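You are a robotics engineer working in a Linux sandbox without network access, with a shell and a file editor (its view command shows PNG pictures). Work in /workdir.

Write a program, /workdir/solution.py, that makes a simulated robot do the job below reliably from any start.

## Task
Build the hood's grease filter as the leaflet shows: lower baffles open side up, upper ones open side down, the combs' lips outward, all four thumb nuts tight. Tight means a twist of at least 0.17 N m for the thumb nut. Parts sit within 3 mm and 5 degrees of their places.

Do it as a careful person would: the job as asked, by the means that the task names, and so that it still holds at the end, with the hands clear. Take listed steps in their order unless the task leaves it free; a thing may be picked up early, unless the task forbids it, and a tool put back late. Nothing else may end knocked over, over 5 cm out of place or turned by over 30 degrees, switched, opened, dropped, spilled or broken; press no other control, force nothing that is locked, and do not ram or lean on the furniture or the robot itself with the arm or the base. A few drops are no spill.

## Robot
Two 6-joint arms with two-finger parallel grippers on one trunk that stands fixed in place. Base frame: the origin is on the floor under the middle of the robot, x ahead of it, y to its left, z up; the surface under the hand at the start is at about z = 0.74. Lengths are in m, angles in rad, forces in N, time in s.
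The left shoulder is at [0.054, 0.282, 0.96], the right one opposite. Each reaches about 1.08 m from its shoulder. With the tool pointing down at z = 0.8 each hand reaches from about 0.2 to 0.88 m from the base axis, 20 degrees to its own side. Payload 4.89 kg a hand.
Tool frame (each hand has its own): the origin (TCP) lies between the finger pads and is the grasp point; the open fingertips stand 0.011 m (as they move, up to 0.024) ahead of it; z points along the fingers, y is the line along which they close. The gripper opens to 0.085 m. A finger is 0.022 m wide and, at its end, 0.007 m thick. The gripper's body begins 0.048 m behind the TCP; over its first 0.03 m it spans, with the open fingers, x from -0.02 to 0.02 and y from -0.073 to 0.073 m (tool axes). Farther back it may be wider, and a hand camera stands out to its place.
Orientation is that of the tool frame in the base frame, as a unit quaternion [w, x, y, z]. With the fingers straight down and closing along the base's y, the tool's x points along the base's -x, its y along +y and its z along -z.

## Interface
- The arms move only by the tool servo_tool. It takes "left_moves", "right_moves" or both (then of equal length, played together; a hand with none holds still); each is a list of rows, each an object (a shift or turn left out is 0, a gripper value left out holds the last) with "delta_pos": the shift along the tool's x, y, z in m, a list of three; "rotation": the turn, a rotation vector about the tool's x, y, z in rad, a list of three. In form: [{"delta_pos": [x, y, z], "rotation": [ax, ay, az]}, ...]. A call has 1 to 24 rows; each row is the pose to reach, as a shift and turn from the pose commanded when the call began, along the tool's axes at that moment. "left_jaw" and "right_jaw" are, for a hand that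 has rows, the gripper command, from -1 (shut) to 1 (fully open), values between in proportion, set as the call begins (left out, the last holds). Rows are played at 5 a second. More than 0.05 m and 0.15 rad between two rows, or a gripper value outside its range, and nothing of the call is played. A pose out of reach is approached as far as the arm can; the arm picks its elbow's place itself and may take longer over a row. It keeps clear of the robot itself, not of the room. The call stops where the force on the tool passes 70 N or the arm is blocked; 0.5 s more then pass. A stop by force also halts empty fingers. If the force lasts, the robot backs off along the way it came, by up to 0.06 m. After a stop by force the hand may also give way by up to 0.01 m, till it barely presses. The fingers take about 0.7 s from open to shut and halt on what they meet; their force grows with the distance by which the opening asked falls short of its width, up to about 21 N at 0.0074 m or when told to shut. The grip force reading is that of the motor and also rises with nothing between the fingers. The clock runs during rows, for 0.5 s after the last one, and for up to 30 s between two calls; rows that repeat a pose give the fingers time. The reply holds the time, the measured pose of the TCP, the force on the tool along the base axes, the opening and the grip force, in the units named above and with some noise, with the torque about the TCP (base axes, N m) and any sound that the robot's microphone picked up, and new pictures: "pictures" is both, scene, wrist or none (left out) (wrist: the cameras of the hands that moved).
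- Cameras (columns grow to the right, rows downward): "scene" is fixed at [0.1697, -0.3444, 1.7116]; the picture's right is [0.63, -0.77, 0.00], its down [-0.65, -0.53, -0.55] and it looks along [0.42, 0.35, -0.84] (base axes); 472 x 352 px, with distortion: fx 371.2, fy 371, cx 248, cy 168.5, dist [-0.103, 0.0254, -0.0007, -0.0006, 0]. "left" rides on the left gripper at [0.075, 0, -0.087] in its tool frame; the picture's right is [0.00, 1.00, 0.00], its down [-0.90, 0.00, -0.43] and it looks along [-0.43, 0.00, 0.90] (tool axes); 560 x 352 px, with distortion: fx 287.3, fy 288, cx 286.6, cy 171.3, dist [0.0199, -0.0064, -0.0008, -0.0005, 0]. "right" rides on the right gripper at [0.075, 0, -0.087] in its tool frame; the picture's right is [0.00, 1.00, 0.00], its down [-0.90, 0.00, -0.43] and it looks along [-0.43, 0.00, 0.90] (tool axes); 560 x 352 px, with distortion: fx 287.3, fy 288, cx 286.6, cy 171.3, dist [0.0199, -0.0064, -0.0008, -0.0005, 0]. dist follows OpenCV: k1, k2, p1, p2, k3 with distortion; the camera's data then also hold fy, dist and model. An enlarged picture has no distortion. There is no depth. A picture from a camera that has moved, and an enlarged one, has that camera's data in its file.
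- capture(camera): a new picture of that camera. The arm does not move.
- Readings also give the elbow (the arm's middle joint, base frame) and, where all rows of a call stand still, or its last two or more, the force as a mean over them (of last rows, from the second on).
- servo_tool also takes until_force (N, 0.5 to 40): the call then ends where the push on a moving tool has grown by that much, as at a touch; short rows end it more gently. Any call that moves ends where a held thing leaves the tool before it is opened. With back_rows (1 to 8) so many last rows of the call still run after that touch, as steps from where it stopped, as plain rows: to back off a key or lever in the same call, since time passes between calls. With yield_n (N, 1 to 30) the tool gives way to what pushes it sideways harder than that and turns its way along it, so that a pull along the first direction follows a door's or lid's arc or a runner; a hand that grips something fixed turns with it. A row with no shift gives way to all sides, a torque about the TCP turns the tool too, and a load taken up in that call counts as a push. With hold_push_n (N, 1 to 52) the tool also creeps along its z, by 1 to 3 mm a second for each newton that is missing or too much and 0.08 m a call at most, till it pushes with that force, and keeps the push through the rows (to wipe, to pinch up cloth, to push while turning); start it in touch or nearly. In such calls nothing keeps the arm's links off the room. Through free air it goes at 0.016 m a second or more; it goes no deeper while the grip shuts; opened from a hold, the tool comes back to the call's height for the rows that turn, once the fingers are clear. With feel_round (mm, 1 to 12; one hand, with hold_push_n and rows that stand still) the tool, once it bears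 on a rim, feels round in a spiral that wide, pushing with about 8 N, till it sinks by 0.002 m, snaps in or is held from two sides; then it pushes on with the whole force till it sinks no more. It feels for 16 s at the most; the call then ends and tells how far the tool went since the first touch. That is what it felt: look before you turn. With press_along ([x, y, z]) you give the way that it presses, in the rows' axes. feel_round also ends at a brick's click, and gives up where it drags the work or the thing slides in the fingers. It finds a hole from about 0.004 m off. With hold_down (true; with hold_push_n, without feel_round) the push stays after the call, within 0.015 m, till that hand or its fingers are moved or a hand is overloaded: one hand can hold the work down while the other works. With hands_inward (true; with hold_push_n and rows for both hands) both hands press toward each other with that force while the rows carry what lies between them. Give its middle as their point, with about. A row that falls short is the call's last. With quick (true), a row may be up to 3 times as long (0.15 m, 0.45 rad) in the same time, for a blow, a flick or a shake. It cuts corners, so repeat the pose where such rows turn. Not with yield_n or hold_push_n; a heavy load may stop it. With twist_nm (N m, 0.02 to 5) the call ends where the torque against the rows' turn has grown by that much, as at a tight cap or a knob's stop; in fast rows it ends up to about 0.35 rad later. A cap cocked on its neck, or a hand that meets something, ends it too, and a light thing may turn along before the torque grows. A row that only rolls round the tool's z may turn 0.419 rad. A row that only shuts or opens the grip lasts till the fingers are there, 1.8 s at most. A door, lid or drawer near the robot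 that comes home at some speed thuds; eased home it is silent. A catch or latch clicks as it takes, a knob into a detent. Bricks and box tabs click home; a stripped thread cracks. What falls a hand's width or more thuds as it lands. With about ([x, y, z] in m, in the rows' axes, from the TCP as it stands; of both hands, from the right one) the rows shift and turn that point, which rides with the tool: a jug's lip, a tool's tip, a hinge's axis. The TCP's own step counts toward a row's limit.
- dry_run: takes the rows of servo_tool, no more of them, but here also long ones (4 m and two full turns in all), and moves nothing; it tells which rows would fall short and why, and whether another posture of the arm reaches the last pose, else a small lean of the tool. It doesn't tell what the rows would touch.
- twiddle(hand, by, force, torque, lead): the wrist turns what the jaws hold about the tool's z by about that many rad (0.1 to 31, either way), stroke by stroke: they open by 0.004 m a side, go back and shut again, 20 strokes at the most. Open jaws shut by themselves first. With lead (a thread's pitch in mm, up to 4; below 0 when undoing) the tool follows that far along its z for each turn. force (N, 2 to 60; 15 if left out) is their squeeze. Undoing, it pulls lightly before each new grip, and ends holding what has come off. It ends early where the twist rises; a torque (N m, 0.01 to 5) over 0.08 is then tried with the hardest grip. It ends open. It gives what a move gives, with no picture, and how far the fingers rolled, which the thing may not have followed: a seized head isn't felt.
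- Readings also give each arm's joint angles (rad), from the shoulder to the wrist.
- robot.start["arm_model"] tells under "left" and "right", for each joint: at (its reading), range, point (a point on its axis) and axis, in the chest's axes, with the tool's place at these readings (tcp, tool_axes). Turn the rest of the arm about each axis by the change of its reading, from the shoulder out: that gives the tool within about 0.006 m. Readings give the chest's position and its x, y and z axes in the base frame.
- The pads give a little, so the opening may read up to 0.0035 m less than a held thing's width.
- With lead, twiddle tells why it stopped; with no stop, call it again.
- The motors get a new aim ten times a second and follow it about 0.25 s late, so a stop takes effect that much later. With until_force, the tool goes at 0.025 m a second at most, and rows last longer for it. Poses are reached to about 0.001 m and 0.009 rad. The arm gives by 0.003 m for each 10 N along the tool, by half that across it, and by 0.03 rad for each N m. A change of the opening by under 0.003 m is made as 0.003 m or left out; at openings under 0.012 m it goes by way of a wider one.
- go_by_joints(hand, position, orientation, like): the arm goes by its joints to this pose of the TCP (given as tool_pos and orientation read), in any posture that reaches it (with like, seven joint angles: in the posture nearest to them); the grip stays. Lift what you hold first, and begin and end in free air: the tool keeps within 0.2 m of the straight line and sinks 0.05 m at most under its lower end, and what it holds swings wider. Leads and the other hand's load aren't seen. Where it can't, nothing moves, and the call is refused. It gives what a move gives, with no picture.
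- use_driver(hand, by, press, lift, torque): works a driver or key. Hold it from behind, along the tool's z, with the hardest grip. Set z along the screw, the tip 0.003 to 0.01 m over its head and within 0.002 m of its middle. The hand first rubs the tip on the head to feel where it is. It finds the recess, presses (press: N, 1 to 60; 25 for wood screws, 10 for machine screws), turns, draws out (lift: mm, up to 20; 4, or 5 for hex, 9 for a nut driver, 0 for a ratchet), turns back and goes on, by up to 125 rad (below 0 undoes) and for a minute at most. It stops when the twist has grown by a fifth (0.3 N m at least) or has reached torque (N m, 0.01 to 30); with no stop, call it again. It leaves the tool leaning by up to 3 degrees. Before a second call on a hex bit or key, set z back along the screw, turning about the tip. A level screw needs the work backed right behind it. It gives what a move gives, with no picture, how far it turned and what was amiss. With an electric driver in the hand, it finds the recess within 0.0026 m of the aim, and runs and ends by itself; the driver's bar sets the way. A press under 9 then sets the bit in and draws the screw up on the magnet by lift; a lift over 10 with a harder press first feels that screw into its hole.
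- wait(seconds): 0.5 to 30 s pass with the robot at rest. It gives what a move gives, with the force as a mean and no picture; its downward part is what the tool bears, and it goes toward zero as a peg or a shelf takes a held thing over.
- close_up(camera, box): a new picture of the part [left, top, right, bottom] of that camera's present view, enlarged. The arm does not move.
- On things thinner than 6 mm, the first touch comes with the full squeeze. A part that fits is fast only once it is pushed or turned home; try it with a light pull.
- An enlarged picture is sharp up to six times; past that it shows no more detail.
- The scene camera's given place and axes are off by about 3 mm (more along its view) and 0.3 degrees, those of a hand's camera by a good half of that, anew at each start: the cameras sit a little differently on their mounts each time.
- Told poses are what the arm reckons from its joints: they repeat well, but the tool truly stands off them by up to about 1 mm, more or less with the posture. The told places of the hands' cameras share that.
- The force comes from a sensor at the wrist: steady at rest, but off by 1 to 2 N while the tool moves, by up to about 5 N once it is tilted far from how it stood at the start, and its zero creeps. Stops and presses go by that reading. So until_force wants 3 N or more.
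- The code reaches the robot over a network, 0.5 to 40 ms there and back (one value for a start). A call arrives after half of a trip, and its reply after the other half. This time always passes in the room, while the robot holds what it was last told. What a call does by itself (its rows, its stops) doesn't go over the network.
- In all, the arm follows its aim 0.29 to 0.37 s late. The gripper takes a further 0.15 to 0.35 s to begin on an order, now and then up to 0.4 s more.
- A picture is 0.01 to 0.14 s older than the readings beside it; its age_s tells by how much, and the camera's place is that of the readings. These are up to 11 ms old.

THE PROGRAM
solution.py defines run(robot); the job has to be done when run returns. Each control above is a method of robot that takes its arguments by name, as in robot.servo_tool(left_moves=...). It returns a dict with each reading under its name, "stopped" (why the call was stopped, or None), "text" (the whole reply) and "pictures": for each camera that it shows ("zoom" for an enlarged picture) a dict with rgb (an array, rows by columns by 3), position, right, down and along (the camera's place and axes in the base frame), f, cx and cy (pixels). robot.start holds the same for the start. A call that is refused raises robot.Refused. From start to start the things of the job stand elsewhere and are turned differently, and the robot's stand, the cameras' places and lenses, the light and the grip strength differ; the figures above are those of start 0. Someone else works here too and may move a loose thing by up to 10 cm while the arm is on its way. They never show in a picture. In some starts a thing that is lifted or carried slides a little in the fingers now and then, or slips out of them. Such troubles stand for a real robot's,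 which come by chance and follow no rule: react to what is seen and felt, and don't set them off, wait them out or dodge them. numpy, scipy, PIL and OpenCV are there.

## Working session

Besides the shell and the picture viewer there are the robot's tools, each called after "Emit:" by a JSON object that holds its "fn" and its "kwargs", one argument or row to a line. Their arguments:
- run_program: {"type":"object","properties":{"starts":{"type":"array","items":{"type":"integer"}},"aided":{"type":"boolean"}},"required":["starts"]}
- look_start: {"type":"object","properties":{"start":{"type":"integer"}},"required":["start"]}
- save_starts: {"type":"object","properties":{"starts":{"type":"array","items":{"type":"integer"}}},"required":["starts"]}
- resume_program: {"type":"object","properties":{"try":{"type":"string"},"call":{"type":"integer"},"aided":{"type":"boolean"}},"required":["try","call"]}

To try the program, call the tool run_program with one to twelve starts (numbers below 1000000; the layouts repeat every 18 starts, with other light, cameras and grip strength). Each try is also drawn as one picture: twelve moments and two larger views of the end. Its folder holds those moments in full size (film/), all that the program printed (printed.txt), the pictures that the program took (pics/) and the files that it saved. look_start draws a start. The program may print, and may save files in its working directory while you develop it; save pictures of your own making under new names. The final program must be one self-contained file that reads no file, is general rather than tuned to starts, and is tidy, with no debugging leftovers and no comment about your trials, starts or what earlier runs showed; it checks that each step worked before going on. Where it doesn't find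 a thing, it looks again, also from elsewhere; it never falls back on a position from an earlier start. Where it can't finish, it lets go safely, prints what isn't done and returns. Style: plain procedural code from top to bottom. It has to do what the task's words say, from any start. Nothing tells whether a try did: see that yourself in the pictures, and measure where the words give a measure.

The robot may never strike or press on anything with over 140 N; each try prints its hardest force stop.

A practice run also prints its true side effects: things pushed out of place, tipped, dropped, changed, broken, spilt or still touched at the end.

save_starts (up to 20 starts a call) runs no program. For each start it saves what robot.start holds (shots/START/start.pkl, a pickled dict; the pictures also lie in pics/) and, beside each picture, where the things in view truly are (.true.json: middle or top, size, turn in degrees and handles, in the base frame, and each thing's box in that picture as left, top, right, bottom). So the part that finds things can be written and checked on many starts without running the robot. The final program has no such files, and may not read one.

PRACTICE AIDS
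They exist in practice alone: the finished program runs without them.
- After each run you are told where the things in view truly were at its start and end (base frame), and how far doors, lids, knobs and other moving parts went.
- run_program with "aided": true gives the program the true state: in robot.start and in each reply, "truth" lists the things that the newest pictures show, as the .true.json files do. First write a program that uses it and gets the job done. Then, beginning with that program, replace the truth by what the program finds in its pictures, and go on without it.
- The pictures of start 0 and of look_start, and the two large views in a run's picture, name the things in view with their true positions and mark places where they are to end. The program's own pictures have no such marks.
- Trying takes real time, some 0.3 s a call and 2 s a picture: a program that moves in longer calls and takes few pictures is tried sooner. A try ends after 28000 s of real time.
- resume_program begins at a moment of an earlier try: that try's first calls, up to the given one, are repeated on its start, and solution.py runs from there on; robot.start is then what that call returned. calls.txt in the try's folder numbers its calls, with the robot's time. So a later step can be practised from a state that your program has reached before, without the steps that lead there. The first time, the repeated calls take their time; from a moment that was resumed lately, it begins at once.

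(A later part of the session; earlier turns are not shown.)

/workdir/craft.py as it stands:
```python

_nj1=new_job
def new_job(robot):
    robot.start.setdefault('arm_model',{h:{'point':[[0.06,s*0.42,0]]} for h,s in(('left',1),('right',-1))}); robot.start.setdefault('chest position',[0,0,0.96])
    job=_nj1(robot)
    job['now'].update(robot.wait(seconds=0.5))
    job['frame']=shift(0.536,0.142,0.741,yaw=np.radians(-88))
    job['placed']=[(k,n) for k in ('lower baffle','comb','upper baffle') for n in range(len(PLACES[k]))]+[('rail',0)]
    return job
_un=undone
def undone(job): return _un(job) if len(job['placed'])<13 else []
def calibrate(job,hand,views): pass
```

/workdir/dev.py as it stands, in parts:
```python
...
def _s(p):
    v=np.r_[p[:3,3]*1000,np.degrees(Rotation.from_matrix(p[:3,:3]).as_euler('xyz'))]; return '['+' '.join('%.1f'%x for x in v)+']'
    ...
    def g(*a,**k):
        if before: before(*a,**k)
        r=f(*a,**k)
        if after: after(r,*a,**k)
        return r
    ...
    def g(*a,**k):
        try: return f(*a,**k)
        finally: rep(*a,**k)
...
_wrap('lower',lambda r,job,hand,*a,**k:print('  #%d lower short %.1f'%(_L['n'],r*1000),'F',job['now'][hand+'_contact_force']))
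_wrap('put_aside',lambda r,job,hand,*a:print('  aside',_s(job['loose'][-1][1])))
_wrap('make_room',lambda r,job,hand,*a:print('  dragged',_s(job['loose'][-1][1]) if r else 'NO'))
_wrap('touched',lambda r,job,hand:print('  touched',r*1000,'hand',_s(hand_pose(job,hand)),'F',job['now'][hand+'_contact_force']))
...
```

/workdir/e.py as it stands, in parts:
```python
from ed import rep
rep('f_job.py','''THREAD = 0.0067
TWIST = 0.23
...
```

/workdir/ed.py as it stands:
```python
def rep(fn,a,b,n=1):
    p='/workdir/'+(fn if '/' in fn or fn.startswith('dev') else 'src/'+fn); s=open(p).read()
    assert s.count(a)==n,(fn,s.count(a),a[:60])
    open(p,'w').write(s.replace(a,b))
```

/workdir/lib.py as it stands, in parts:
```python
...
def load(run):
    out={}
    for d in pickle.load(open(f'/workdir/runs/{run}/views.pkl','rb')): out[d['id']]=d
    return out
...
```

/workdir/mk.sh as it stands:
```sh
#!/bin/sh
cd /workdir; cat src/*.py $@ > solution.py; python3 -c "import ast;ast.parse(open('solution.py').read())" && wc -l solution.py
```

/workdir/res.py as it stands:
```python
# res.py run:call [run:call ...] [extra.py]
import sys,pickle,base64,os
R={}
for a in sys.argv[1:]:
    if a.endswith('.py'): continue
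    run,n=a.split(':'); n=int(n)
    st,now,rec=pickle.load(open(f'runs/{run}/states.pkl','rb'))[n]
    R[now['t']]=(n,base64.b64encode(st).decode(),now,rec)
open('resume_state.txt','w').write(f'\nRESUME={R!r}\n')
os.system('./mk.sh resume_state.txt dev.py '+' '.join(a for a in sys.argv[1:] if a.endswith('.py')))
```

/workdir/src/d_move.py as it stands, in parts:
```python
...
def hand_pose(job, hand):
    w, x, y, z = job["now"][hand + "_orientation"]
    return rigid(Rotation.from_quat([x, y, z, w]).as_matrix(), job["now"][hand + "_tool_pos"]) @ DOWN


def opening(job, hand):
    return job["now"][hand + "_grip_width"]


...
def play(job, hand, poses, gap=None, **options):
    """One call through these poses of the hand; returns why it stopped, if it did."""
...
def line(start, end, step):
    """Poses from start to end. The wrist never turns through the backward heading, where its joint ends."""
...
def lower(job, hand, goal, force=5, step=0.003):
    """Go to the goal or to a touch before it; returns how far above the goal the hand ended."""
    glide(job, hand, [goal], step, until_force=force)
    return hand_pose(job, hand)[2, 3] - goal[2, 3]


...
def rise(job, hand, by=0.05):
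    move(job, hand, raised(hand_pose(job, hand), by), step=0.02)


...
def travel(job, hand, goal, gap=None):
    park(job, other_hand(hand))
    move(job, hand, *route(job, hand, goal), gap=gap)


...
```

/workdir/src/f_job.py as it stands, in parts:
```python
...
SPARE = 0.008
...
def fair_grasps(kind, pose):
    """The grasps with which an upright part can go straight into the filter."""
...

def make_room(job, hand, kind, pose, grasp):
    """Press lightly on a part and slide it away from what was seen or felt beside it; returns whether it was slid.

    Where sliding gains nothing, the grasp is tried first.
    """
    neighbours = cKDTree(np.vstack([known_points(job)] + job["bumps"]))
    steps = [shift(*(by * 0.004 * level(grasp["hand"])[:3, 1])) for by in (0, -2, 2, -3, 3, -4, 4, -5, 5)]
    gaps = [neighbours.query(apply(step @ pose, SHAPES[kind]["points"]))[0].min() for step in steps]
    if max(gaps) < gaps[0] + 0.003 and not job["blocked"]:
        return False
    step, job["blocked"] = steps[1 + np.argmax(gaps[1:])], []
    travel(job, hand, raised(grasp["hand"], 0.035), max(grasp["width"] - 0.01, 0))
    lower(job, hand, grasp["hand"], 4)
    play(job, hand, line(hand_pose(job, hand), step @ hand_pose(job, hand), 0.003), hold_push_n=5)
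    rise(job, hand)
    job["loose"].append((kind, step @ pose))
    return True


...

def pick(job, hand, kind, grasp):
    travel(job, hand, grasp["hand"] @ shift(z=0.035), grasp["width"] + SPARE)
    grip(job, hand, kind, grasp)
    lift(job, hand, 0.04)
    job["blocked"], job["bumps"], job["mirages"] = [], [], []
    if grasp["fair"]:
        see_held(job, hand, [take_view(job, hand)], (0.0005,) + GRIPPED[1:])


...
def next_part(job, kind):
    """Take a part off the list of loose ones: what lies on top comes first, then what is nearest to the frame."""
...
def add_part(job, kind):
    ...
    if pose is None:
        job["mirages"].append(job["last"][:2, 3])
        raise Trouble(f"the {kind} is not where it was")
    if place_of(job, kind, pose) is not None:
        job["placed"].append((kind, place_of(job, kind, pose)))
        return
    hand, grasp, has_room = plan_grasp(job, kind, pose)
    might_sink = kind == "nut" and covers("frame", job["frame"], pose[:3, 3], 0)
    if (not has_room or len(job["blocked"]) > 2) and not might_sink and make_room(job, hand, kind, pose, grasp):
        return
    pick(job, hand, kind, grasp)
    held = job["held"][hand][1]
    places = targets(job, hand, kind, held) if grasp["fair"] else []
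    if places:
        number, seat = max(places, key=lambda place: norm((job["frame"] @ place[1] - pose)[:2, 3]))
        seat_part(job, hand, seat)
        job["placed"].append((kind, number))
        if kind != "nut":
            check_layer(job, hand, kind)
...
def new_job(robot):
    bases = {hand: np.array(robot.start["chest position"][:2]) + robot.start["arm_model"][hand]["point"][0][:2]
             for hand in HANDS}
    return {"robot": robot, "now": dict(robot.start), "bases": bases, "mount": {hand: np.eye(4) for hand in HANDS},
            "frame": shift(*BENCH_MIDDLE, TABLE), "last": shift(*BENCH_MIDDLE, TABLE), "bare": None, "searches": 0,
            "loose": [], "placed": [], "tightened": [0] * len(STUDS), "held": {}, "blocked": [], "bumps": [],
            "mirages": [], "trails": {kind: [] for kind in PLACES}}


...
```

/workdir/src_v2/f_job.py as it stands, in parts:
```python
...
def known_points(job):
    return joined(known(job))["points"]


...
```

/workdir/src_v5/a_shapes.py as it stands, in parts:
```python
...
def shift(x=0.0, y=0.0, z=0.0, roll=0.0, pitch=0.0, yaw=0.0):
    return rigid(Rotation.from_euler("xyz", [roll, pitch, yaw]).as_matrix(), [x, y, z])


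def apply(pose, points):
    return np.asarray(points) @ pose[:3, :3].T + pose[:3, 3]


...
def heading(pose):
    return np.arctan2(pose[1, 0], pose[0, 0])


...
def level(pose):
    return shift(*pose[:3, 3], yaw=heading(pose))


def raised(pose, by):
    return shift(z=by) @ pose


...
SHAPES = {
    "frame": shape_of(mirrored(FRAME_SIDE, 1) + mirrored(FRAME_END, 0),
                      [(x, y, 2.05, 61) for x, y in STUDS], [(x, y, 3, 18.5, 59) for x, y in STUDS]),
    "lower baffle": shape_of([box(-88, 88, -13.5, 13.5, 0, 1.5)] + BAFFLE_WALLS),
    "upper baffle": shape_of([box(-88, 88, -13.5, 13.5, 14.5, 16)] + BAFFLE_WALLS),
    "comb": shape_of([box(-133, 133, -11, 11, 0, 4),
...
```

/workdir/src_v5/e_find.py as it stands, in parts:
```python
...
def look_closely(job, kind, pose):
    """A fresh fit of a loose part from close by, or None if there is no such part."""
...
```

Emit:
{"fn": "resume_program", "kwargs": {
  "try": "044_start206",
  "call": 610
}}

```text
start 206: the program ran to its end; ended at 1504 s after 252 calls; force stops 0; side effects: none; picture: runs/047_start206/film.png
truly, at the start (base frame, m): grease filter frame middle [0.536, 0.142, 0.771], turned -88.0 degrees; baffle middle [0.507, 0.522, 0.756], turned 102.0 degrees; baffle middle [0.567, 0.655, 0.748], turned 65.0 degrees; baffle middle [0.565, 0.446, 0.756], turned -90.0 degrees; baffle middle [0.565, 0.386, 0.756], turned -90.0 degrees; baffle middle [0.565, 0.326, 0.756], turned -90.0 degrees; baffle middle [0.565, -0.117, 0.756], turned 90.0 degrees; baffle middle [0.565, -0.179, 0.756], turned 90.0 degrees; baffle middle [0.565, -0.241, 0.756], turned 90.0 degrees; baffle middle [0.565, -0.303, 0.756], turned 90.0 degrees; spacer comb middle [0.698,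 0.446, 0.766], turned 90.0 degrees; clamp rail middle [0.707, 0.131, 0.76], turned -90.0 degrees; filter handle middle [0.565, -0.362, 0.767], turned 0.0 degrees; spacer comb middle [0.76, 0.446, 0.766], turned -90.0 degrees; clamp rail middle [0.763, 0.131, 0.76], turned -90.0 degrees; filter handle middle [0.48, -0.433, 0.767], turned 10.0 degrees
truly, at the end (base frame, m): grease filter frame middle [0.536, 0.142, 0.771], turned -88.0 degrees; baffle middle [0.536, 0.141, 0.751], turned 92.0 degrees; baffle middle [0.534, 0.189, 0.751], turned 91.0 degrees; baffle middle [0.537, 0.095, 0.751], turned -88.0 degrees; baffle middle [0.533, 0.235, 0.751], turned -88.0 degrees; baffle middle [0.539, 0.049, 0.751], turned -88.0 degrees; baffle middle [0.534, 0.213, 0.771], turned 92.0 degrees; baffle middle [0.535, 0.167, 0.771], turned 92.0 degrees; baffle middle [0.537, 0.121, 0.771], turned 92.0 degrees; baffle middle [0.539, 0.074, 0.771], turned 92.0 degrees; spacer comb middle [0.456, 0.141, 0.769], turned 92.0 degrees; clamp rail middle [0.671, 0.146, 0.744], turned -90.0 degrees; filter handle middle [0.565, -0.362, 0.767], turned 0.0 degrees; spacer comb middle [0.616, 0.146, 0.769], turned -88.0 degrees; clamp rail middle [0.459, 0.14, 0.784], turned -88.0 degrees; filter handle middle [0.48, -0.433, 0.767], turned 10.0 degrees
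Trouble: the fingers met something above the rail
Trouble: the fingers met something above the rail
Trouble: the fingers met something above the rail
Trouble: the fingers met something above the rail
Trouble: the fingers met something above the rail
Trouble: the fingers met something above the rail
Trouble: the fingers met something above the rail
Trouble: the fingers met something above the rail
Trouble: the fingers met something above the rail
END calls 251 placed 12 tight [0, 0, 0, 0] t 1504 real 267
```

```bash
cd /workdir && for r in 046 047; do grep -v "^~\|frame\|stock" runs/${r}_start206/log.txt | cut -c1-170 | head -50; echo; done
```

```text
== #26 t768  rail 12
  #30 close rail [674.1 146.1 739.4 1.4 0.1 90.5] 0.70 share 0.91 credit 1.61 
  plan left fair [674.1 146.1 764.7 0.0 0.0 -89.5] w 22.0 room 1.2
Trouble: the fingers met something above the rail
== #32 t801 RECOVER rail 12
== #48 t825  rail 12
  #52 close rail [674.2 146.0 739.3 1.1 0.1 90.5] 0.67 share 0.87 credit 1.55 
  plan left ROUGH [674.9 121.1 765.5 -1.1 -0.1 -89.5] w 22.0 room 0.4
  touched [684.7 115.8 749.6] hand [676.3 120.7 771.7 -0.6 0.0 -89.4] F [-0.2, 1.8, 6.0]
Trouble: the fingers met something above the rail
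== #55 t838 RECOVER rail 12
== #71 t862  rail 12
  #75 close rail [674.3 146.1 739.3 1.1 0.1 90.5] 0.70 share 0.88 credit 1.58 
  plan left ROUGH [674.6 171.2 765.4 -1.1 -0.1 -89.5] w 22.0 room 0.1
  touched [693.3 178.3 748.5] hand [675.2 171.4 771.7 -0.9 -0.1 -89.6] F [-0.1, 0.7, 6.2]
Trouble: the fingers met something above the rail
== #78 t875 RECOVER rail 12
== #94 t899  rail 12
  #98 close rail [674.2 146.0 739.5 0.8 0.1 90.5] 0.65 share 0.87 credit 1.52 
  plan left ROUGH [675.0 98.1 765.8 -0.8 -0.1 -89.5] w 22.0 room 0.3
  #100 lower short 6.9 F [0.6, 0.6, 0.1]
  dragged [658.2 145.9 739.5 0.8 0.1 90.5]
== #102 t915  rail 12
  #106 close rail [672.6 145.9 739.3 -0.2 0.3 90.0] 0.68 share 0.86 credit 1.54 
  plan left ROUGH [672.5 121.1 765.7 0.2 -0.3 -90.0] w 22.0 room -0.7
Trouble: the fingers met something above the rail
== #108 t928 RECOVER rail 12
== #124 t952  rail 12
  #128 close rail [672.8 146.3 739.6 -1.3 0.1 90.1] 0.67 share 0.92 credit 1.59 
  plan left fair [672.8 146.3 764.9 0.0 0.0 -89.9] w 22.0 room -1.0
  touched [689.5 152.  750. ] hand [673.8 145.9 771.4 0.5 -0.0 -90.0] F [-0.1, 1.3, 5.6]
Trouble: the fingers met something above the rail
== #131 t965 RECOVER rail 12
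== #147 t990  rail 12
  #151 close rail [672.7 146.1 739.5 -1.2 0.1 90.1] 0.68 share 0.88 credit 1.56 
  plan left ROUGH [672.2 171.1 765.7 1.2 -0.1 -89.9] w 22.0 room -1.6
  #153 lower short 6.6 F [0.6, 1.0, 0.6]
  dragged [660.7 146.0 739.5 -1.2 0.1 90.1]
== #155 t1005  rail 12
  #159 close rail [672.4 146.1 739.5 -0.3 0.2 90.1] 0.69 share 0.89 credit 1.58 
  plan left ROUGH [672.3 121.2 765.8 0.3 -0.2 -89.9] w 22.0 room -0.7
Trouble: the fingers met something above the rail
== #161 t1018 RECOVER rail 12
== #177 t1042  rail 12
  #181 close rail [672.7 145.8 739.4 -1.0 0.1 90.1] 0.66 share 0.88 credit 1.54 
  plan left fair [672.7 145.8 764.7 0.0 0.0 -89.9] w 22.0 room -1.4
  touched [692.8 144.1 750.2] hand [673.5 145.7 771.2 0.3 0.2 -90.2] F [-0.3, 1.2, 5.3]
Trouble: the fingers met something above the rail
== #184 t1055 RECOVER rail 12
== #200 t1079  rail 12

== #26 t1108  rail 12
  #30 close rail [682.0 145.6 739.2 3.2 0.1 88.9] 0.71 share 0.93 credit 1.64 
  plan left fair [682.0 145.6 764.5 0.0 0.0 88.9] w 22.0 room 3.9
Trouble: the fingers met something above the rail
== #32 t1140 RECOVER rail 12
== #48 t1164  rail 12
  #52 close rail [681.4 145.9 739.5 4.9 0.2 88.8] 0.71 share 0.95 credit 1.66 
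  plan left ROUGH [684.1 170.9 765.6 4.9 0.2 88.8] w 22.0 room 9.0
  touched [697.9 176.5 749.2] hand [685.7 170.5 772.9 4.7 0.0 88.8] F [0.6, 1.0, 5.7]
Trouble: the fingers met something above the rail
== #55 t1177 RECOVER rail 12
== #71 t1202  rail 12
  #75 close rail [681.4 145.9 739.4 4.8 0.1 88.9] 0.69 share 0.94 credit 1.63 
  plan left ROUGH [683.0 120.9 765.6 4.8 0.1 88.9] w 22.0 room 6.7
  touched [696.4 126.4 749. ] hand [684.6 120.9 772.8 4.5 0.1 88.7] F [0.4, 1.0, 5.8]
Trouble: the fingers met something above the rail
== #78 t1214 RECOVER rail 12
== #94 t1238  rail 12
  #98 close rail [682.1 145.7 739.0 2.8 0.1 88.9] 0.72 share 0.91 credit 1.63 
  plan left ROUGH [684.3 193.7 765.1 2.8 0.1 88.9] w 22.0 room 6.8
  #100 lower short 8.0 F [0.4, 0.7, 0.8]
  dragged [666.1 146.0 739.0 2.8 0.1 88.9]
== #102 t1254  rail 12
  #106 close rail [672.3 146.2 739.0 1.0 0.3 90.0] 0.70 share 0.87 credit 1.58 
  plan left ROUGH [672.8 121.4 765.3 -1.0 -0.3 -90.0] w 22.0 room -0.1
Trouble: the fingers met something above the rail
== #108 t1267 RECOVER rail 12
== #124 t1292  rail 12
  #128 close rail [672.8 146.2 739.4 -1.4 0.4 90.0] 0.61 share 0.92 credit 1.53 
  plan left fair [672.8 146.2 764.6 0.0 0.0 90.0] w 22.0 room -1.4
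  touched [686.2 153.9 749.5] hand [673.5 145.9 771.5 -0.6 0.1 90.2] F [-0.3, 1.3, 5.8]
Trouble: the fingers met something above the rail
== #131 t1304 RECOVER rail 12
== #147 t1329  rail 12
  #151 close rail [672.0 145.8 739.1 2.9 -0.0 90.1] 0.66 share 0.91 credit 1.57 
  plan left ROUGH [673.3 170.8 765.4 -2.9 0.0 -89.9] w 22.0 room 1.8
  touched [693.8 173.9 749.8] hand [675.0 170.6 772.2 -2.2 -0.1 -89.9] F [0.1, 1.2, 5.6]
Trouble: the fingers met something above the rail
== #154 t1341 RECOVER rail 12
== #170 t1366  rail 12
  #176 close rail [671.9 145.7 739.1 2.9 -0.0 90.1] 0.65 share 0.85 credit 1.50 
  plan left ROUGH [673.1 193.7 765.3 -2.9 0.0 -89.9] w 22.0 room 1.6
  #178 lower short 7.6 F [0.5, 1.1, 0.2]
  dragged [659.9 145.7 739.1 2.9 -0.0 90.1]
== #180 t1385  rail 12
  #184 close rail [671.8 145.7 739.2 3.3 -0.0 90.1] 0.65 share 0.86 credit 1.51 
  plan left ROUGH [673.2 170.7 765.4 -3.3 0.0 -89.9] w 22.0 room 2.0
Trouble: the fingers met something above the rail
== #186 t1398 RECOVER rail 12
== #202 t1422  rail 12
```

```bash
cd /workdir && head -3 runs/047_start206/calls.txt; grep -n " 1366\.\| 1365\." runs/047_start206/calls.txt; cat > exp.py <<'EOF'

def calibrate(job,hand,views): pass
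def build(job):
    kind='rail'
    pose=look_closely(job,kind,next_part(job,kind))
    for push in (5,10,16):
        hand,grasp='left',min(fair_grasps(kind,pose),key=lambda g:abs(heading(g['hand'])+1.5))
        travel(job, hand, raised(grasp["hand"], 0.035), max(grasp["width"] - 0.01, 0))
        lower(job, hand, grasp["hand"], 4)
        _print('push',push,'rail',_s(pose),'open',opening(job,hand))
        _print('  start',_s(hand_pose(job,hand)),job['now']['left_contact_force'])
        for k in range(2):
            play(job, hand, line(hand_pose(job, hand), shift(-0.006) @ hand_pose(job, hand), 0.002)+[shift(-0.006) @ hand_pose(job, hand)], hold_push_n=push)
            _print('  ',_s(hand_pose(job,hand)),job['now']['left_contact_force'],job['now']['left_ft_torque'],opening(job,hand),job['now']['stopped'])
        rise(job,hand)
        new=look_closely(job,kind,pose)
        _print('  rail now',_s(new))
        if new[0,3]<pose[0,3]-0.008: break
        pose=new
def finish(job): pass
EOF
python3 res.py 047_start206:170 exp.py
```

```text
1 3.1 s servo_tool
2 5.5 s servo_tool
3 5.5 s capture
780:780 1365.6 s servo_tool
781:781 1365.6 s capture
1602 solution.py
```

Emit:
{"fn": "resume_program", "kwargs": {
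  "try": "047_start206",
  "call": 781
}}

```text
start 206: the program ran to its end; ended at 1426 s after 31 calls; force stops 0; side effects: none; picture: runs/048_start206/film.png
truly, at the start (base frame, m): grease filter frame middle [0.536, 0.142, 0.771], turned -88.0 degrees; baffle middle [0.507, 0.522, 0.756], turned 102.0 degrees; baffle middle [0.567, 0.655, 0.748], turned 65.0 degrees; baffle middle [0.565, 0.446, 0.756], turned -90.0 degrees; baffle middle [0.565, 0.386, 0.756], turned -90.0 degrees; baffle middle [0.565, 0.326, 0.756], turned -90.0 degrees; baffle middle [0.565, -0.117, 0.756], turned 90.0 degrees; baffle middle [0.565, -0.179, 0.756], turned 90.0 degrees; baffle middle [0.565, -0.241, 0.756], turned 90.0 degrees; baffle middle [0.565, -0.303, 0.756], turned 90.0 degrees; spacer comb middle [0.698, 0.446, 0.766], turned 90.0 degrees; clamp rail middle [0.707, 0.131, 0.76], turned -90.0 degrees; filter handle middle [0.565, -0.362, 0.767], turned 0.0 degrees; spacer comb middle [0.76, 0.446, 0.766], turned -90.0 degrees; clamp rail middle [0.763, 0.131, 0.76], turned -90.0 degrees; filter handle middle [0.48, -0.433, 0.767], turned 10.0 degrees
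truly, at the end (base frame, m): grease filter frame middle [0.536, 0.142, 0.771], turned -88.0 degrees; baffle middle [0.533, 0.235, 0.751], turned -88.0 degrees; baffle middle [0.539, 0.049, 0.751], turned -88.0 degrees; baffle middle [0.534, 0.213, 0.771], turned 92.0 degrees; baffle middle [0.535, 0.167, 0.771], turned 92.0 degrees; baffle middle [0.537, 0.121, 0.771], turned 92.0 degrees; baffle middle [0.539, 0.074, 0.771], turned 92.0 degrees; spacer comb middle [0.456, 0.141, 0.769], turned 92.0 degrees; clamp rail middle [0.671, 0.146, 0.744], turned -90.0 degrees; filter handle middle [0.565, -0.362, 0.767], turned 0.0 degrees; spacer comb middle [0.616, 0.146, 0.769], turned -88.0 degrees; clamp rail middle [0.459, 0.14, 0.784], turned -88.0 degrees; filter handle middle [0.48, -0.433, 0.767], turned 10.0 degrees; thumb nut middle [0.489, -0.073, 0.756], turned -85.0 degrees; thumb nut middle [0.538, -0.055, 0.756], turned 180.0 degrees; thumb nut middle [0.591, -0.055, 0.756], turned 180.0 degrees
push 5 rail [672.8 146.0 739.4 -0.2 0.3 90.1] open 0.012
  start [672.5 146.1 772.4 -0.2 -0.1 -89.9] [0.2, 0.7, 1.0]
   [668.2 145.7 772.2 0.4 -0.1 -89.8] [4.0, 1.1, 6.1] [-0.06, -0.01, -0.02] 0.0125 None
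   [662.5 145.7 772.3 0.5 -0.2 -90.0] [3.7, 0.8, 4.6] [-0.12, -0.06, -0.04] 0.0128 None
  rail now [672.8 146.3 739.3 -1.7 0.5 90.0]
push 10 rail [672.8 146.3 739.3 -1.7 0.5 90.0] open 0.012
  start [673.1 146.6 772.4 -0.2 0.0 -89.9] [0.3, 0.5, 0.8]
   [669.7 146.5 772.3 0.6 -0.0 -89.8] [5.7, 0.7, 9.2] [-0.08, -0.09, -0.02] 0.0128 None
   [664.5 146.0 772.2 1.0 -0.0 -89.8] [7.0, 1.8, 9.7] [-0.13, -0.12, -0.03] 0.0131 None
  rail now [672.7 146.1 739.2 -0.4 0.4 90.0]
push 16 rail [672.7 146.1 739.2 -0.4 0.4 90.0] open 0.0115
  start [672.5 146.0 772.4 0.2 -0.0 -89.9] [0.3, 1.0, 0.7]
   [670.1 146.2 772.1 1.0 -0.0 -89.8] [6.3, 1.5, 15.6] [-0.14, -0.11, -0.04] 0.0128 None
   [662.7 145.9 772.1 0.7 0.1 -90.2] [1.2, 2.4, 15.5] [-0.12, -0.06, 0.04] 0.0125 None
  rail now [672.4 145.9 739.1 1.9 0.1 90.1]
END calls 201 placed 12 tight [0, 0, 0, 0] t 1426 real 30
```

```bash
cd /workdir && grep -n " 1238\.\| 1237\." runs/047_start206/calls.txt; cat > exp.py <<'EOF'

def calibrate(job,hand,views): pass
def build(job):
    kind='rail'
    pose=look_closely(job,kind,next_part(job,kind))
    for push in (3,):
        hand,grasp='left',min(fair_grasps(kind,pose),key=lambda g:abs(heading(g['hand'])+1.5))
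        travel(job, hand, raised(grasp["hand"], 0.035), grasp["width"] + SPARE)
        lower(job, hand, grasp["hand"], 4)
        _print('push',push,'rail',_s(pose),'open',opening(job,hand))
        _print('  start',_s(hand_pose(job,hand)),job['now']['left_contact_force'])
        for k in range(4):
            play(job, hand, line(hand_pose(job, hand), shift(-0.006) @ hand_pose(job, hand), 0.002)+[shift(-0.006) @ hand_pose(job, hand)], hold_push_n=push)
            _print('  ',_s(hand_pose(job,hand)),job['now']['left_contact_force'],job['now']['left_ft_torque'],opening(job,hand),job['now']['stopped'])
            if hand_pose(job,hand)[0,3]<0.657: break
        rise(job,hand)
        new=look_closely(job,kind,pose)
        _print('  rail now',_s(new))
def finish(job): pass
EOF
python3 res.py 047_start206:170 047_start206:94 exp.py
```

```text
704:704 1238.4 s servo_tool
705:705 1238.4 s capture
1601 solution.py
```

Emit:
{"fn": "resume_program", "kwargs": {
  "try": "047_start206",
  "call": 705
}}

```text
start 206: the program ran to its end; ended at 1264 s after 15 calls; force stops 0; side effects: none; picture: runs/049_start206/film.png
truly, at the start (base frame, m): grease filter frame middle [0.536, 0.142, 0.771], turned -88.0 degrees; baffle middle [0.507, 0.522, 0.756], turned 102.0 degrees; baffle middle [0.567, 0.655, 0.748], turned 65.0 degrees; baffle middle [0.565, 0.446, 0.756], turned -90.0 degrees; baffle middle [0.565, 0.386, 0.756], turned -90.0 degrees; baffle middle [0.565, 0.326, 0.756], turned -90.0 degrees; baffle middle [0.565, -0.117, 0.756], turned 90.0 degrees; baffle middle [0.565, -0.179, 0.756], turned 90.0 degrees; baffle middle [0.565, -0.241, 0.756], turned 90.0 degrees; baffle middle [0.565, -0.303, 0.756], turned 90.0 degrees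; spacer comb middle [0.698, 0.446, 0.766], turned 90.0 degrees; clamp rail middle [0.707, 0.131, 0.76], turned -90.0 degrees; filter handle middle [0.565, -0.362, 0.767], turned 0.0 degrees; spacer comb middle [0.76, 0.446, 0.766], turned -90.0 degrees; clamp rail middle [0.763, 0.131, 0.76], turned -90.0 degrees; filter handle middle [0.48, -0.433, 0.767], turned 10.0 degrees
truly, at the end (base frame, m): grease filter frame middle [0.536, 0.142, 0.771], turned -88.0 degrees; baffle middle [0.533, 0.235, 0.751], turned -88.0 degrees; baffle middle [0.534, 0.213, 0.771], turned 92.0 degrees; baffle middle [0.535, 0.167, 0.771], turned 92.0 degrees; baffle middle [0.537, 0.121, 0.771], turned 92.0 degrees; baffle middle [0.539, 0.074, 0.771], turned 92.0 degrees; spacer comb middle [0.456, 0.141, 0.769], turned 92.0 degrees; clamp rail middle [0.671, 0.145, 0.744], turned -90.0 degrees; filter handle middle [0.565, -0.362, 0.767], turned 0.0 degrees; spacer comb middle [0.616, 0.146, 0.769], turned -88.0 degrees; clamp rail middle [0.459, 0.14, 0.784], turned -88.0 degrees; filter handle middle [0.48, -0.433, 0.767], turned 10.0 degrees; thumb nut middle [0.489, -0.073, 0.756], turned -85.0 degrees; thumb nut middle [0.538, -0.055, 0.756], turned 180.0 degrees; thumb nut middle [0.591, -0.055, 0.756], turned 180.0 degrees; thumb nut middle [0.644, -0.055, 0.756], turned 180.0 degrees
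push 3 rail [682.0 145.6 739.1 3.0 -0.0 88.9] open 0.0301
  start [682.5 145.5 771.7 -0.2 -0.0 -90.9] [-0.1, 0.9, 0.3]
   [676.9 145.1 771.4 0.3 0.0 -91.5] [3.2, 1.7, 3.8] [-0.1, -0.02, 0.0] 0.0304 None
   [670.8 145.0 771.5 0.2 0.0 -91.5] [1.8, 1.5, 3.0] [-0.1, -0.02, -0.01] 0.0301 None
   [664.6 144.9 771.3 0.2 -0.2 -91.5] [2.5, 1.0, 2.9] [-0.16, -0.02, 0.01] 0.0304 None
   [658.5 145.1 771.6 0.1 -0.1 -91.5] [1.7, 1.8, 2.0] [-0.09, -0.02, 0.02] 0.0301 None
  rail now [673.0 145.6 739.1 -2.0 0.4 90.1]
END calls 109 placed 12 tight [0, 0, 0, 0] t 1264 real 15
```

```bash
cd /workdir && python3 - <<'EOF'
from ed import rep
rep('f_job.py','''def pick(job, hand, kind, grasp):
    travel(job, hand, grasp["hand"] @ shift(z=0.035), grasp["width"] + SPARE)
''','''def pick(job, hand, kind, grasp):
    """Take a part up. Where the fingers have met something beside it, every other try opens them only just enough."""
    narrow = job["bumps"] and len(job["blocked"]) % 2 == 0
    travel(job, hand, grasp["hand"] @ shift(z=0.035), grasp["width"] + (0.003 if narrow else SPARE))
''')
EOF
./mk.sh dev.py
```

```text
1582 solution.py
```

Emit:
{"fn": "run_program", "kwargs": {
  "starts": [206]
}}

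```text
start 206: the program ran to its end; ended at 2004 s after 668 calls; force stops 0; side effects: none; picture: runs/050_start206/film.png
truly, at the start (base frame, m): grease filter frame middle [0.536, 0.142, 0.771], turned -88.0 degrees; baffle middle [0.507, 0.522, 0.756], turned 102.0 degrees; baffle middle [0.567, 0.655, 0.748], turned 65.0 degrees; baffle middle [0.565, 0.446, 0.756], turned -90.0 degrees; baffle middle [0.565, 0.386, 0.756], turned -90.0 degrees; baffle middle [0.565, 0.326, 0.756], turned -90.0 degrees; baffle middle [0.565, -0.117, 0.756], turned 90.0 degrees; baffle middle [0.565, -0.179, 0.756], turned 90.0 degrees; baffle middle [0.565, -0.241, 0.756], turned 90.0 degrees; baffle middle [0.565, -0.303, 0.756], turned 90.0 degrees; spacer comb middle [0.698, 0.446, 0.766], turned 90.0 degrees; clamp rail middle [0.707, 0.131, 0.76], turned -90.0 degrees; filter handle middle [0.565, -0.362, 0.767], turned 0.0 degrees; spacer comb middle [0.76, 0.446, 0.766], turned -90.0 degrees; clamp rail middle [0.763, 0.131, 0.76], turned -90.0 degrees; filter handle middle [0.48, -0.433, 0.767], turned 10.0 degrees
truly, at the end (base frame, m): grease filter frame middle [0.535, 0.142, 0.771], turned -89.0 degrees; baffle middle [0.533, 0.187, 0.751], turned 91.0 degrees; baffle middle [0.532, 0.234, 0.751], turned 92.0 degrees; baffle middle [0.535, 0.141, 0.751], turned -89.0 degrees; baffle middle [0.536, 0.095, 0.751], turned -89.0 degrees; baffle middle [0.537, 0.049, 0.751], turned -89.0 degrees; baffle middle [0.533, 0.212, 0.771], turned 91.0 degrees; baffle middle [0.534, 0.166, 0.771], turned 91.0 degrees; baffle middle [0.536, 0.12, 0.771], turned 91.0 degrees; baffle middle [0.537, 0.073, 0.771], turned 92.0 degrees; spacer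 comb middle [0.456, 0.141, 0.769], turned 92.0 degrees; clamp rail middle [0.458, 0.14, 0.784], turned -89.0 degrees; filter handle middle [0.533, 0.265, 0.806], turned 1.0 degrees; spacer comb middle [0.615, 0.145, 0.769], turned -88.0 degrees; clamp rail middle [0.613, 0.144, 0.783], turned 92.0 degrees; filter handle middle [0.538, 0.021, 0.806], turned 2.0 degrees
Trouble: the fingers shut to 0.0019 m, which is no lower baffle
Trouble: the handle slipped out of the right hand
Trouble: the nut slipped out of the right hand
END calls 668 placed 19 tight [2, 2, 2, 2] t 2004 real 1467
```

```bash
cd /workdir && grep "^cal" runs/050_start206/log.txt; sed -n '/ rail 11/,/handle 13/p' runs/050_start206/log.txt | grep -v "^~\|frame\|stock" | cut -c1-170 | head -70
```

```text
cal left mount [-0.6 -0.2 -0.8 0.1 0.1 0.1] frame [536.5 141.7 739.8 0.0 0.0 -88.3]
cal right mount [2.7 -1.3 -1.7 0.1 0.1 0.1] frame [537.4 142.4 741.2 0.0 0.0 -88.3]
== #319 t565  rail 11
  #324 close rail [707.4 130.6 755.3 1.2 0.0 90.0] 0.82 share 0.92 credit 1.73 
  plan left fair [707.4 130.6 780.6 0.0 0.0 -90.0] w 22.0 room 11.2
  #327 gripped left w 22.1 F [0.2, 0.2, 0.2]
  #329 held [0.0 -0.1 -27.7 -0.0 0.4 180.0] 0.94
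  #333 held [-0.0 -0.0 -27.3 -0.0 1.2 -179.9] 0.73
  #339 lower short 1.4 F [-0.3, 0.2, 1.9]
== #343 t608  rail 12
  #347 close rail [763.5 130.8 755.5 0.6 0.1 90.0] 0.77 share 0.89 credit 1.66 
  plan left fair [763.5 130.8 780.7 0.0 0.0 90.0] w 22.0 room 56.7
  #350 gripped left w 22.1 F [0.7, 0.4, 0.0]
  #352 held [0.0 -0.1 -27.8 0.0 -0.9 -0.2] 0.89
  #357 held [-0.1 -0.1 -29.1 0.0 -0.0 -0.2] 0.86
  #363 lower short 0.7 F [0.2, 0.6, -0.8]
  seat rail 1 [0.8 0.3 -0.1 -0.2 -0.2 -0.0] 0.93 False
  seat rail 1 [1.0 0.4 0.2 -0.7 -0.1 0.1] 0.80 True
== #371 t654  handle 13
```

```bash
cd /workdir && python3 - <<'EOF'
import pickle
S=pickle.load(open('runs/050_start206/states.pkl','rb')); st=pickle.loads(S[319][0])
open('craft.py','a').write("\n_nj2=new_job\ndef new_job(robot):\n    job=_nj2(robot); job['mount']={h:np.array(m) for h,m in %r.items()}; return job\n"%{h:m.tolist() for h,m in st['mount'].items()})
EOF
./mk.sh dev.py craft.py
```

```text
1598 solution.py
```

Emit:
{"fn": "resume_program", "kwargs": {
  "try": "044_start206",
  "call": 403
}}

```text
start 206: the program ran to its end; ended at 1142 s after 220 calls; force stops 0; side effects: none; picture: runs/051_start206/film.png
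truly, at the start (base frame, m): grease filter frame middle [0.536, 0.142, 0.771], turned -88.0 degrees; baffle middle [0.507, 0.522, 0.756], turned 102.0 degrees; baffle middle [0.567, 0.655, 0.748], turned 65.0 degrees; baffle middle [0.565, 0.446, 0.756], turned -90.0 degrees; baffle middle [0.565, 0.386, 0.756], turned -90.0 degrees; baffle middle [0.565, 0.326, 0.756], turned -90.0 degrees; baffle middle [0.565, -0.117, 0.756], turned 90.0 degrees; baffle middle [0.565, -0.179, 0.756], turned 90.0 degrees; baffle middle [0.565, -0.241, 0.756], turned 90.0 degrees; baffle middle [0.565, -0.303, 0.756], turned 90.0 degrees; spacer comb middle [0.698, 0.446, 0.766], turned 90.0 degrees; clamp rail middle [0.707, 0.131, 0.76], turned -90.0 degrees; filter handle middle [0.565, -0.362, 0.767], turned 0.0 degrees; spacer comb middle [0.76, 0.446, 0.766], turned -90.0 degrees; clamp rail middle [0.763, 0.131, 0.76], turned -90.0 degrees; filter handle middle [0.48, -0.433, 0.767], turned 10.0 degrees
truly, at the end (base frame, m): grease filter frame middle [0.536, 0.142, 0.771], turned -88.0 degrees; baffle middle [0.536, 0.141, 0.751], turned 92.0 degrees; baffle middle [0.534, 0.189, 0.751], turned 91.0 degrees; baffle middle [0.537, 0.095, 0.751], turned -88.0 degrees; baffle middle [0.533, 0.235, 0.751], turned -88.0 degrees; baffle middle [0.539, 0.049, 0.751], turned -88.0 degrees; baffle middle [0.534, 0.213, 0.771], turned 92.0 degrees; baffle middle [0.535, 0.167, 0.771], turned 92.0 degrees; baffle middle [0.537, 0.121, 0.771], turned 92.0 degrees; baffle middle [0.539, 0.074, 0.771], turned 92.0 degrees; spacer comb middle [0.456, 0.141, 0.769], turned 92.0 degrees; clamp rail middle [0.671, 0.146, 0.744], turned -90.0 degrees; filter handle middle [0.565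, -0.362, 0.767], turned 0.0 degrees; spacer comb middle [0.616, 0.146, 0.769], turned -88.0 degrees; clamp rail middle [0.459, 0.14, 0.784], turned -88.0 degrees; filter handle middle [0.48, -0.433, 0.767], turned 10.0 degrees
Trouble: the fingers met something above the rail
Trouble: the fingers met something above the rail
Trouble: the fingers met something above the rail
Trouble: the fingers met something above the rail
Trouble: the fingers met something above the rail
Trouble: the fingers met something above the rail
END calls 219 placed 12 tight [0, 0, 0, 0] t 1142 real 240
```

Emit:
{"fn": "resume_program", "kwargs": {
  "try": "044_start206",
  "call": 610
}}

```text
start 206: the program ran to its end; ended at 1346 s after 146 calls; force stops 0; side effects: none; picture: runs/052_start206/film.png
truly, at the start (base frame, m): grease filter frame middle [0.536, 0.142, 0.771], turned -88.0 degrees; baffle middle [0.507, 0.522, 0.756], turned 102.0 degrees; baffle middle [0.567, 0.655, 0.748], turned 65.0 degrees; baffle middle [0.565, 0.446, 0.756], turned -90.0 degrees; baffle middle [0.565, 0.386, 0.756], turned -90.0 degrees; baffle middle [0.565, 0.326, 0.756], turned -90.0 degrees; baffle middle [0.565, -0.117, 0.756], turned 90.0 degrees; baffle middle [0.565, -0.179, 0.756], turned 90.0 degrees; baffle middle [0.565, -0.241, 0.756], turned 90.0 degrees; baffle middle [0.565, -0.303, 0.756], turned 90.0 degrees; spacer comb middle [0.698, 0.446, 0.766], turned 90.0 degrees; clamp rail middle [0.707, 0.131, 0.76], turned -90.0 degrees; filter handle middle [0.565, -0.362, 0.767], turned 0.0 degrees; spacer comb middle [0.76, 0.446, 0.766], turned -90.0 degrees; clamp rail middle [0.763, 0.131, 0.76], turned -90.0 degrees; filter handle middle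 [0.48, -0.433, 0.767], turned 10.0 degrees
truly, at the end (base frame, m): grease filter frame middle [0.536, 0.142, 0.771], turned -88.0 degrees; baffle middle [0.536, 0.141, 0.751], turned 92.0 degrees; baffle middle [0.534, 0.189, 0.751], turned 91.0 degrees; baffle middle [0.537, 0.095, 0.751], turned -88.0 degrees; baffle middle [0.533, 0.235, 0.751], turned -88.0 degrees; baffle middle [0.539, 0.049, 0.751], turned -88.0 degrees; baffle middle [0.534, 0.213, 0.771], turned 92.0 degrees; baffle middle [0.535, 0.167, 0.771], turned 92.0 degrees; baffle middle [0.537, 0.121, 0.771], turned 92.0 degrees; baffle middle [0.539, 0.074, 0.771], turned 92.0 degrees; spacer comb middle [0.456, 0.141, 0.769], turned 92.0 degrees; clamp rail middle [0.615, 0.144, 0.784], turned -88.0 degrees; filter handle middle [0.565, -0.362, 0.767], turned 0.0 degrees; spacer comb middle [0.616, 0.146, 0.769], turned -88.0 degrees; clamp rail middle [0.459, 0.14, 0.784], turned -88.0 degrees; filter handle middle [0.48, -0.433, 0.767], turned 10.0 degrees
Trouble: the fingers met something above the rail
Trouble: the fingers met something above the rail
Trouble: the fingers met something above the rail
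END calls 145 placed 13 tight [0, 0, 0, 0] t 1346 real 163
```

```bash
cd /workdir && for r in 051 052; do grep -v "^~\|frame\|stock\|RECOVER" runs/${r}_start206/log.txt | cut -c1-150 | head -50; echo; done
```

```text
== #26 t768  rail 12
  #30 close rail [673.4 146.2 739.4 1.2 0.2 90.4] 0.68 share 0.82 credit 1.50 
  plan left ROUGH [673.6 194.3 765.5 -1.2 -0.2 -89.6] w 22.0 room 0.1
Trouble: the fingers met something above the rail
== #48 t824  rail 12
  #52 close rail [673.2 145.8 739.3 1.2 0.1 90.4] 0.72 share 0.91 credit 1.63 
  plan left ROUGH [673.9 120.8 765.5 -1.2 -0.1 -89.6] w 22.0 room 0.2
  touched [686.3 138.  749.1] hand [675.3 120.9 771.9 -0.7 -0.1 -89.5] F [-0.2, 1.0, 5.9]
Trouble: the fingers met something above the rail
== #71 t861  rail 12
  #75 close rail [673.3 145.9 739.3 1.3 0.1 90.4] 0.72 share 0.86 credit 1.58 
  plan left ROUGH [673.7 170.9 765.4 -1.3 -0.1 -89.6] w 22.0 room 0.2
  touched [697.7 172.6 745.4] hand [674.6 171.0 772.3 -1.1 -0.1 -89.8] F [1.2, 0.6, 5.8]
Trouble: the fingers met something above the rail
== #94 t898  rail 12
  #98 close rail [673.1 145.6 739.5 1.3 -0.1 90.5] 0.69 share 0.88 credit 1.57 
  plan left ROUGH [674.1 97.5 765.7 -1.3 0.1 -89.5] w 22.0 room 0.1
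  #100 lower short 7.1 F [0.4, 0.5, 0.4]
  dragged [661.1 145.5 739.5 1.3 -0.1 90.5]
== #102 t913  rail 12
  #106 close rail [671.8 145.9 739.6 -0.6 -0.0 90.0] 0.72 share 0.87 credit 1.59 
  plan left fair [671.8 145.9 764.8 0.0 0.0 -90.0] w 22.0 room -1.8
  #108 lower short 7.8 F [0.0, 1.2, 0.8]
  dragged [659.8 145.9 739.6 -0.6 -0.0 90.0]
== #110 t930  rail 12
  #114 close rail [671.8 145.8 739.3 -0.0 -0.1 90.1] 0.75 share 0.87 credit 1.62 
  plan left ROUGH [671.8 170.7 765.6 0.0 0.1 -89.9] w 22.0 room -1.1
Trouble: the fingers met something above the rail
== #132 t968  rail 12
  #136 close rail [672.1 145.9 739.3 -1.5 -0.0 90.0] 0.72 share 0.87 credit 1.59 
  plan left fair [672.1 145.9 764.6 0.0 0.0 -90.0] w 22.0 room -1.9
  #138 lower short 7.9 F [0.2, 1.4, 0.9]
  dragged [660.1 145.9 739.3 -1.5 -0.0 90.0]
== #140 t983  rail 12
  #144 close rail [672.1 146.0 739.4 -1.0 0.1 90.0] 0.74 share 0.86 credit 1.60 
  plan left fair [672.1 146.0 764.7 0.0 0.0 90.0] w 22.0 room -1.8
  #146 lower short 7.9 F [0.4, 0.5, 0.8]
  dragged [660.1 146.0 739.4 -1.0 0.1 90.0]
== #148 t1000  rail 12
  #152 close rail [671.8 146.0 739.3 -0.6 0.1 90.0] 0.73 share 0.85 credit 1.58 
  plan left fair [671.8 146.0 764.5 0.0 0.0 90.0] w 22.0 room -2.0
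  #154 lower short 7.9 F [0.7, 0.7, 0.5]
  dragged [659.8 146.0 739.3 -0.6 0.1 90.0]
== #156 t1018  rail 12
  #160 close rail [671.8 146.1 739.6 -0.7 0.1 90.0] 0.71 share 0.86 credit 1.57 
  plan left fair [671.8 146.1 764.8 0.0 0.0 90.0] w 22.0 room -1.7
  #162 lower short 7.7 F [0.2, 0.9, 0.7]
  dragged [659.8 146.1 739.6 -0.7 0.1 90.0]
== #164 t1034  rail 12
  #168 close rail [671.6 145.7 739.6 -0.2 -0.0 90.1] 0.72 share 0.89 credit 1.61 

== #26 t1108  rail 12
  #30 close rail [681.1 145.6 739.3 2.4 -0.0 88.8] 0.72 share 0.92 credit 1.64 
  plan left fair [681.1 145.6 764.6 0.0 0.0 88.8] w 22.0 room 1.9
Trouble: the fingers met something above the rail
== #48 t1169  rail 12
  #52 close rail [681.3 145.5 739.0 2.5 0.1 88.8] 0.74 share 0.91 credit 1.65 
  plan left ROUGH [683.0 170.6 765.2 2.5 0.1 88.8] w 22.0 room 6.4
  touched [701.1 182.4 748.7] hand [684.7 170.5 772.2 2.2 0.3 88.9] F [0.0, 0.9, 5.5]
Trouble: the fingers met something above the rail
== #71 t1208  rail 12
  #75 close rail [681.3 145.6 739.1 2.4 0.1 88.8] 0.73 share 0.92 credit 1.65 
  plan left ROUGH [681.9 120.6 765.4 2.4 0.1 88.8] w 22.0 room 5.6
  touched [689.4 119.2 749.1] hand [682.7 121.1 772.9 2.4 0.1 89.1] F [0.5, 2.8, 5.5]
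Trouble: the fingers met something above the rail
== #94 t1245  rail 12
  #98 close rail [681.1 145.5 739.2 2.6 0.0 88.8] 0.74 share 0.96 credit 1.70 
  plan left ROUGH [683.2 193.5 765.4 2.6 0.0 88.8] w 22.0 room 6.6
  #100 lower short 7.7 F [0.2, 0.8, -0.3]
  dragged [661.1 145.9 739.2 2.6 0.0 88.8]
== #102 t1261  rail 12
  #106 close rail [671.6 146.0 739.3 0.6 0.2 90.0] 0.72 share 0.88 credit 1.60 
  plan left ROUGH [671.8 121.1 765.6 0.6 0.2 90.0] w 22.0 room -0.4
  #109 gripped left w 22.1 F [0.3, 0.6, 0.1]
  #112 lower short 5.2 F [0.4, 0.5, -0.8]
  aside [381.0 -149.0 740.0 0.0 0.0 90.0]
== #114 t1290  rail 12
  #119 close rail [383.2 -148.4 740.7 0.1 0.1 90.0] 0.71 share 0.84 credit 1.55 
  plan right fair [383.2 -148.4 766.0 0.0 0.0 -90.0] w 22.0 room 47.4
  #122 gripped right w 22.1 F [0.5, 0.2, 0.3]
  #124 held [0.0 1.1 -27.8 0.1 0.9 179.9] 0.91
  #128 held [-0.1 0.8 -28.5 0.1 0.3 179.8] 0.85
  #134 lower short 0.1 F [0.0, 0.0, -0.8]
  seat rail 1 [0.2 0.3 -0.2 -0.0 -0.1 0.1] 0.95 False
  seat rail 1 [0.2 0.2 -0.1 -0.6 -0.0 0.2] 0.79 True
The filter is built and its four nuts are tight.
== #145 t1346  end 13
END calls 145 placed 13 tight [0, 0, 0, 0] t 1346 real 163
```

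```bash
cd /workdir && python3 - <<'EOF'
from ed import rep
s=open('src/f_job.py').read()
a=s.index('def make_room('); b=s.index('    travel(job, hand, raised(grasp["hand"], 0.035), max(grasp["width"] - 0.01, 0))')
new='''def make_room(job, hand, kind, pose, grasp):
    """Press lightly on a part and slide it away from what was seen or felt too close beside it."""
    neighbours = cKDTree(np.vstack([known_points(job)] + job["bumps"]))
    steps = [shift(*(side * by * level(grasp["hand"])[:3, 1])) for by in (0.02, 0.016, 0.012) for side in (-1, 1)]
    step = max(steps, key=lambda step: neighbours.query(apply(step @ pose, SHAPES[kind]["points"]))[0].min())
'''
open('src/f_job.py','w').write(s[:a]+new+s[b:])
rep('f_job.py','''    job["loose"].append((kind, step @ pose))
    return True
''','''    job["loose"].append((kind, step @ pose))
''')
rep('f_job.py','''    if (not has_room or len(job["blocked"]) > 2) and not might_sink and make_room(job, hand, kind, pose, grasp):
        return
''','''    # After each slide the grasp is tried, even if room is still short.
    job["slid"] = (not has_room or len(job["blocked"]) > 2) and not might_sink and not job["slid"]
    if job["slid"]:
        job["blocked"].clear()
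        make_room(job, hand, kind, pose, grasp)
        return
''')
rep('f_job.py','''"mirages": [], "trails"''','''"slid": False, "mirages": [], "trails"''')
s=open('dev.py').read().replace("_s(job['loose'][-1][1]) if r else 'NO'","_s(job['loose'][-1][1])"); open('dev.py','w').write(s)
EOF
./mk.sh dev.py craft.py
```

```text
1595 solution.py
```

Emit:
{"fn": "resume_program", "kwargs": {
  "try": "044_start206",
  "call": 403
}}

```text
start 206: the program ran to its end; ended at 1205 s after 262 calls; force stops 0; side effects: none; picture: runs/053_start206/film.png
truly, at the start (base frame, m): grease filter frame middle [0.536, 0.142, 0.771], turned -88.0 degrees; baffle middle [0.507, 0.522, 0.756], turned 102.0 degrees; baffle middle [0.567, 0.655, 0.748], turned 65.0 degrees; baffle middle [0.565, 0.446, 0.756], turned -90.0 degrees; baffle middle [0.565, 0.386, 0.756], turned -90.0 degrees; baffle middle [0.565, 0.326, 0.756], turned -90.0 degrees; baffle middle [0.565, -0.117, 0.756], turned 90.0 degrees; baffle middle [0.565, -0.179, 0.756], turned 90.0 degrees; baffle middle [0.565, -0.241, 0.756], turned 90.0 degrees; baffle middle [0.565, -0.303, 0.756], turned 90.0 degrees; spacer comb middle [0.698, 0.446, 0.766], turned 90.0 degrees; clamp rail middle [0.707, 0.131, 0.76], turned -90.0 degrees; filter handle middle [0.565, -0.362, 0.767], turned 0.0 degrees; spacer comb middle [0.76, 0.446, 0.766], turned -90.0 degrees; clamp rail middle [0.763, 0.131, 0.76], turned -90.0 degrees; filter handle middle [0.48, -0.433, 0.767], turned 10.0 degrees
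truly, at the end (base frame, m): grease filter frame middle [0.536, 0.142, 0.771], turned -88.0 degrees; baffle middle [0.536, 0.141, 0.751], turned 92.0 degrees; baffle middle [0.534, 0.189, 0.751], turned 91.0 degrees; baffle middle [0.537, 0.095, 0.751], turned -88.0 degrees; baffle middle [0.533, 0.235, 0.751], turned -88.0 degrees; baffle middle [0.539, 0.049, 0.751], turned -88.0 degrees; baffle middle [0.534, 0.213, 0.771], turned 92.0 degrees; baffle middle [0.535, 0.167, 0.771], turned 92.0 degrees; baffle middle [0.537, 0.121, 0.771], turned 92.0 degrees; baffle middle [0.539, 0.074, 0.771], turned 92.0 degrees; spacer comb middle [0.456, 0.141, 0.769], turned 92.0 degrees; clamp rail middle [0.614, 0.144, 0.784], turned 92.0 degrees; filter handle middle [0.565, -0.362, 0.767], turned 0.0 degrees; spacer comb middle [0.616, 0.146, 0.769], turned -88.0 degrees; clamp rail middle [0.459, 0.14, 0.784], turned -88.0 degrees; filter handle middle [0.48, -0.433, 0.767], turned 10.0 degrees
Trouble: the fingers met something above the rail
Trouble: the fingers met something above the rail
Trouble: the fingers met something above the rail
Trouble: the fingers met something above the rail
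Trouble: the fingers met something above the rail
Trouble: the fingers met something above the rail
Trouble: the rail slipped out of the left hand
END calls 261 placed 13 tight [0, 0, 0, 0] t 1205 real 240
```

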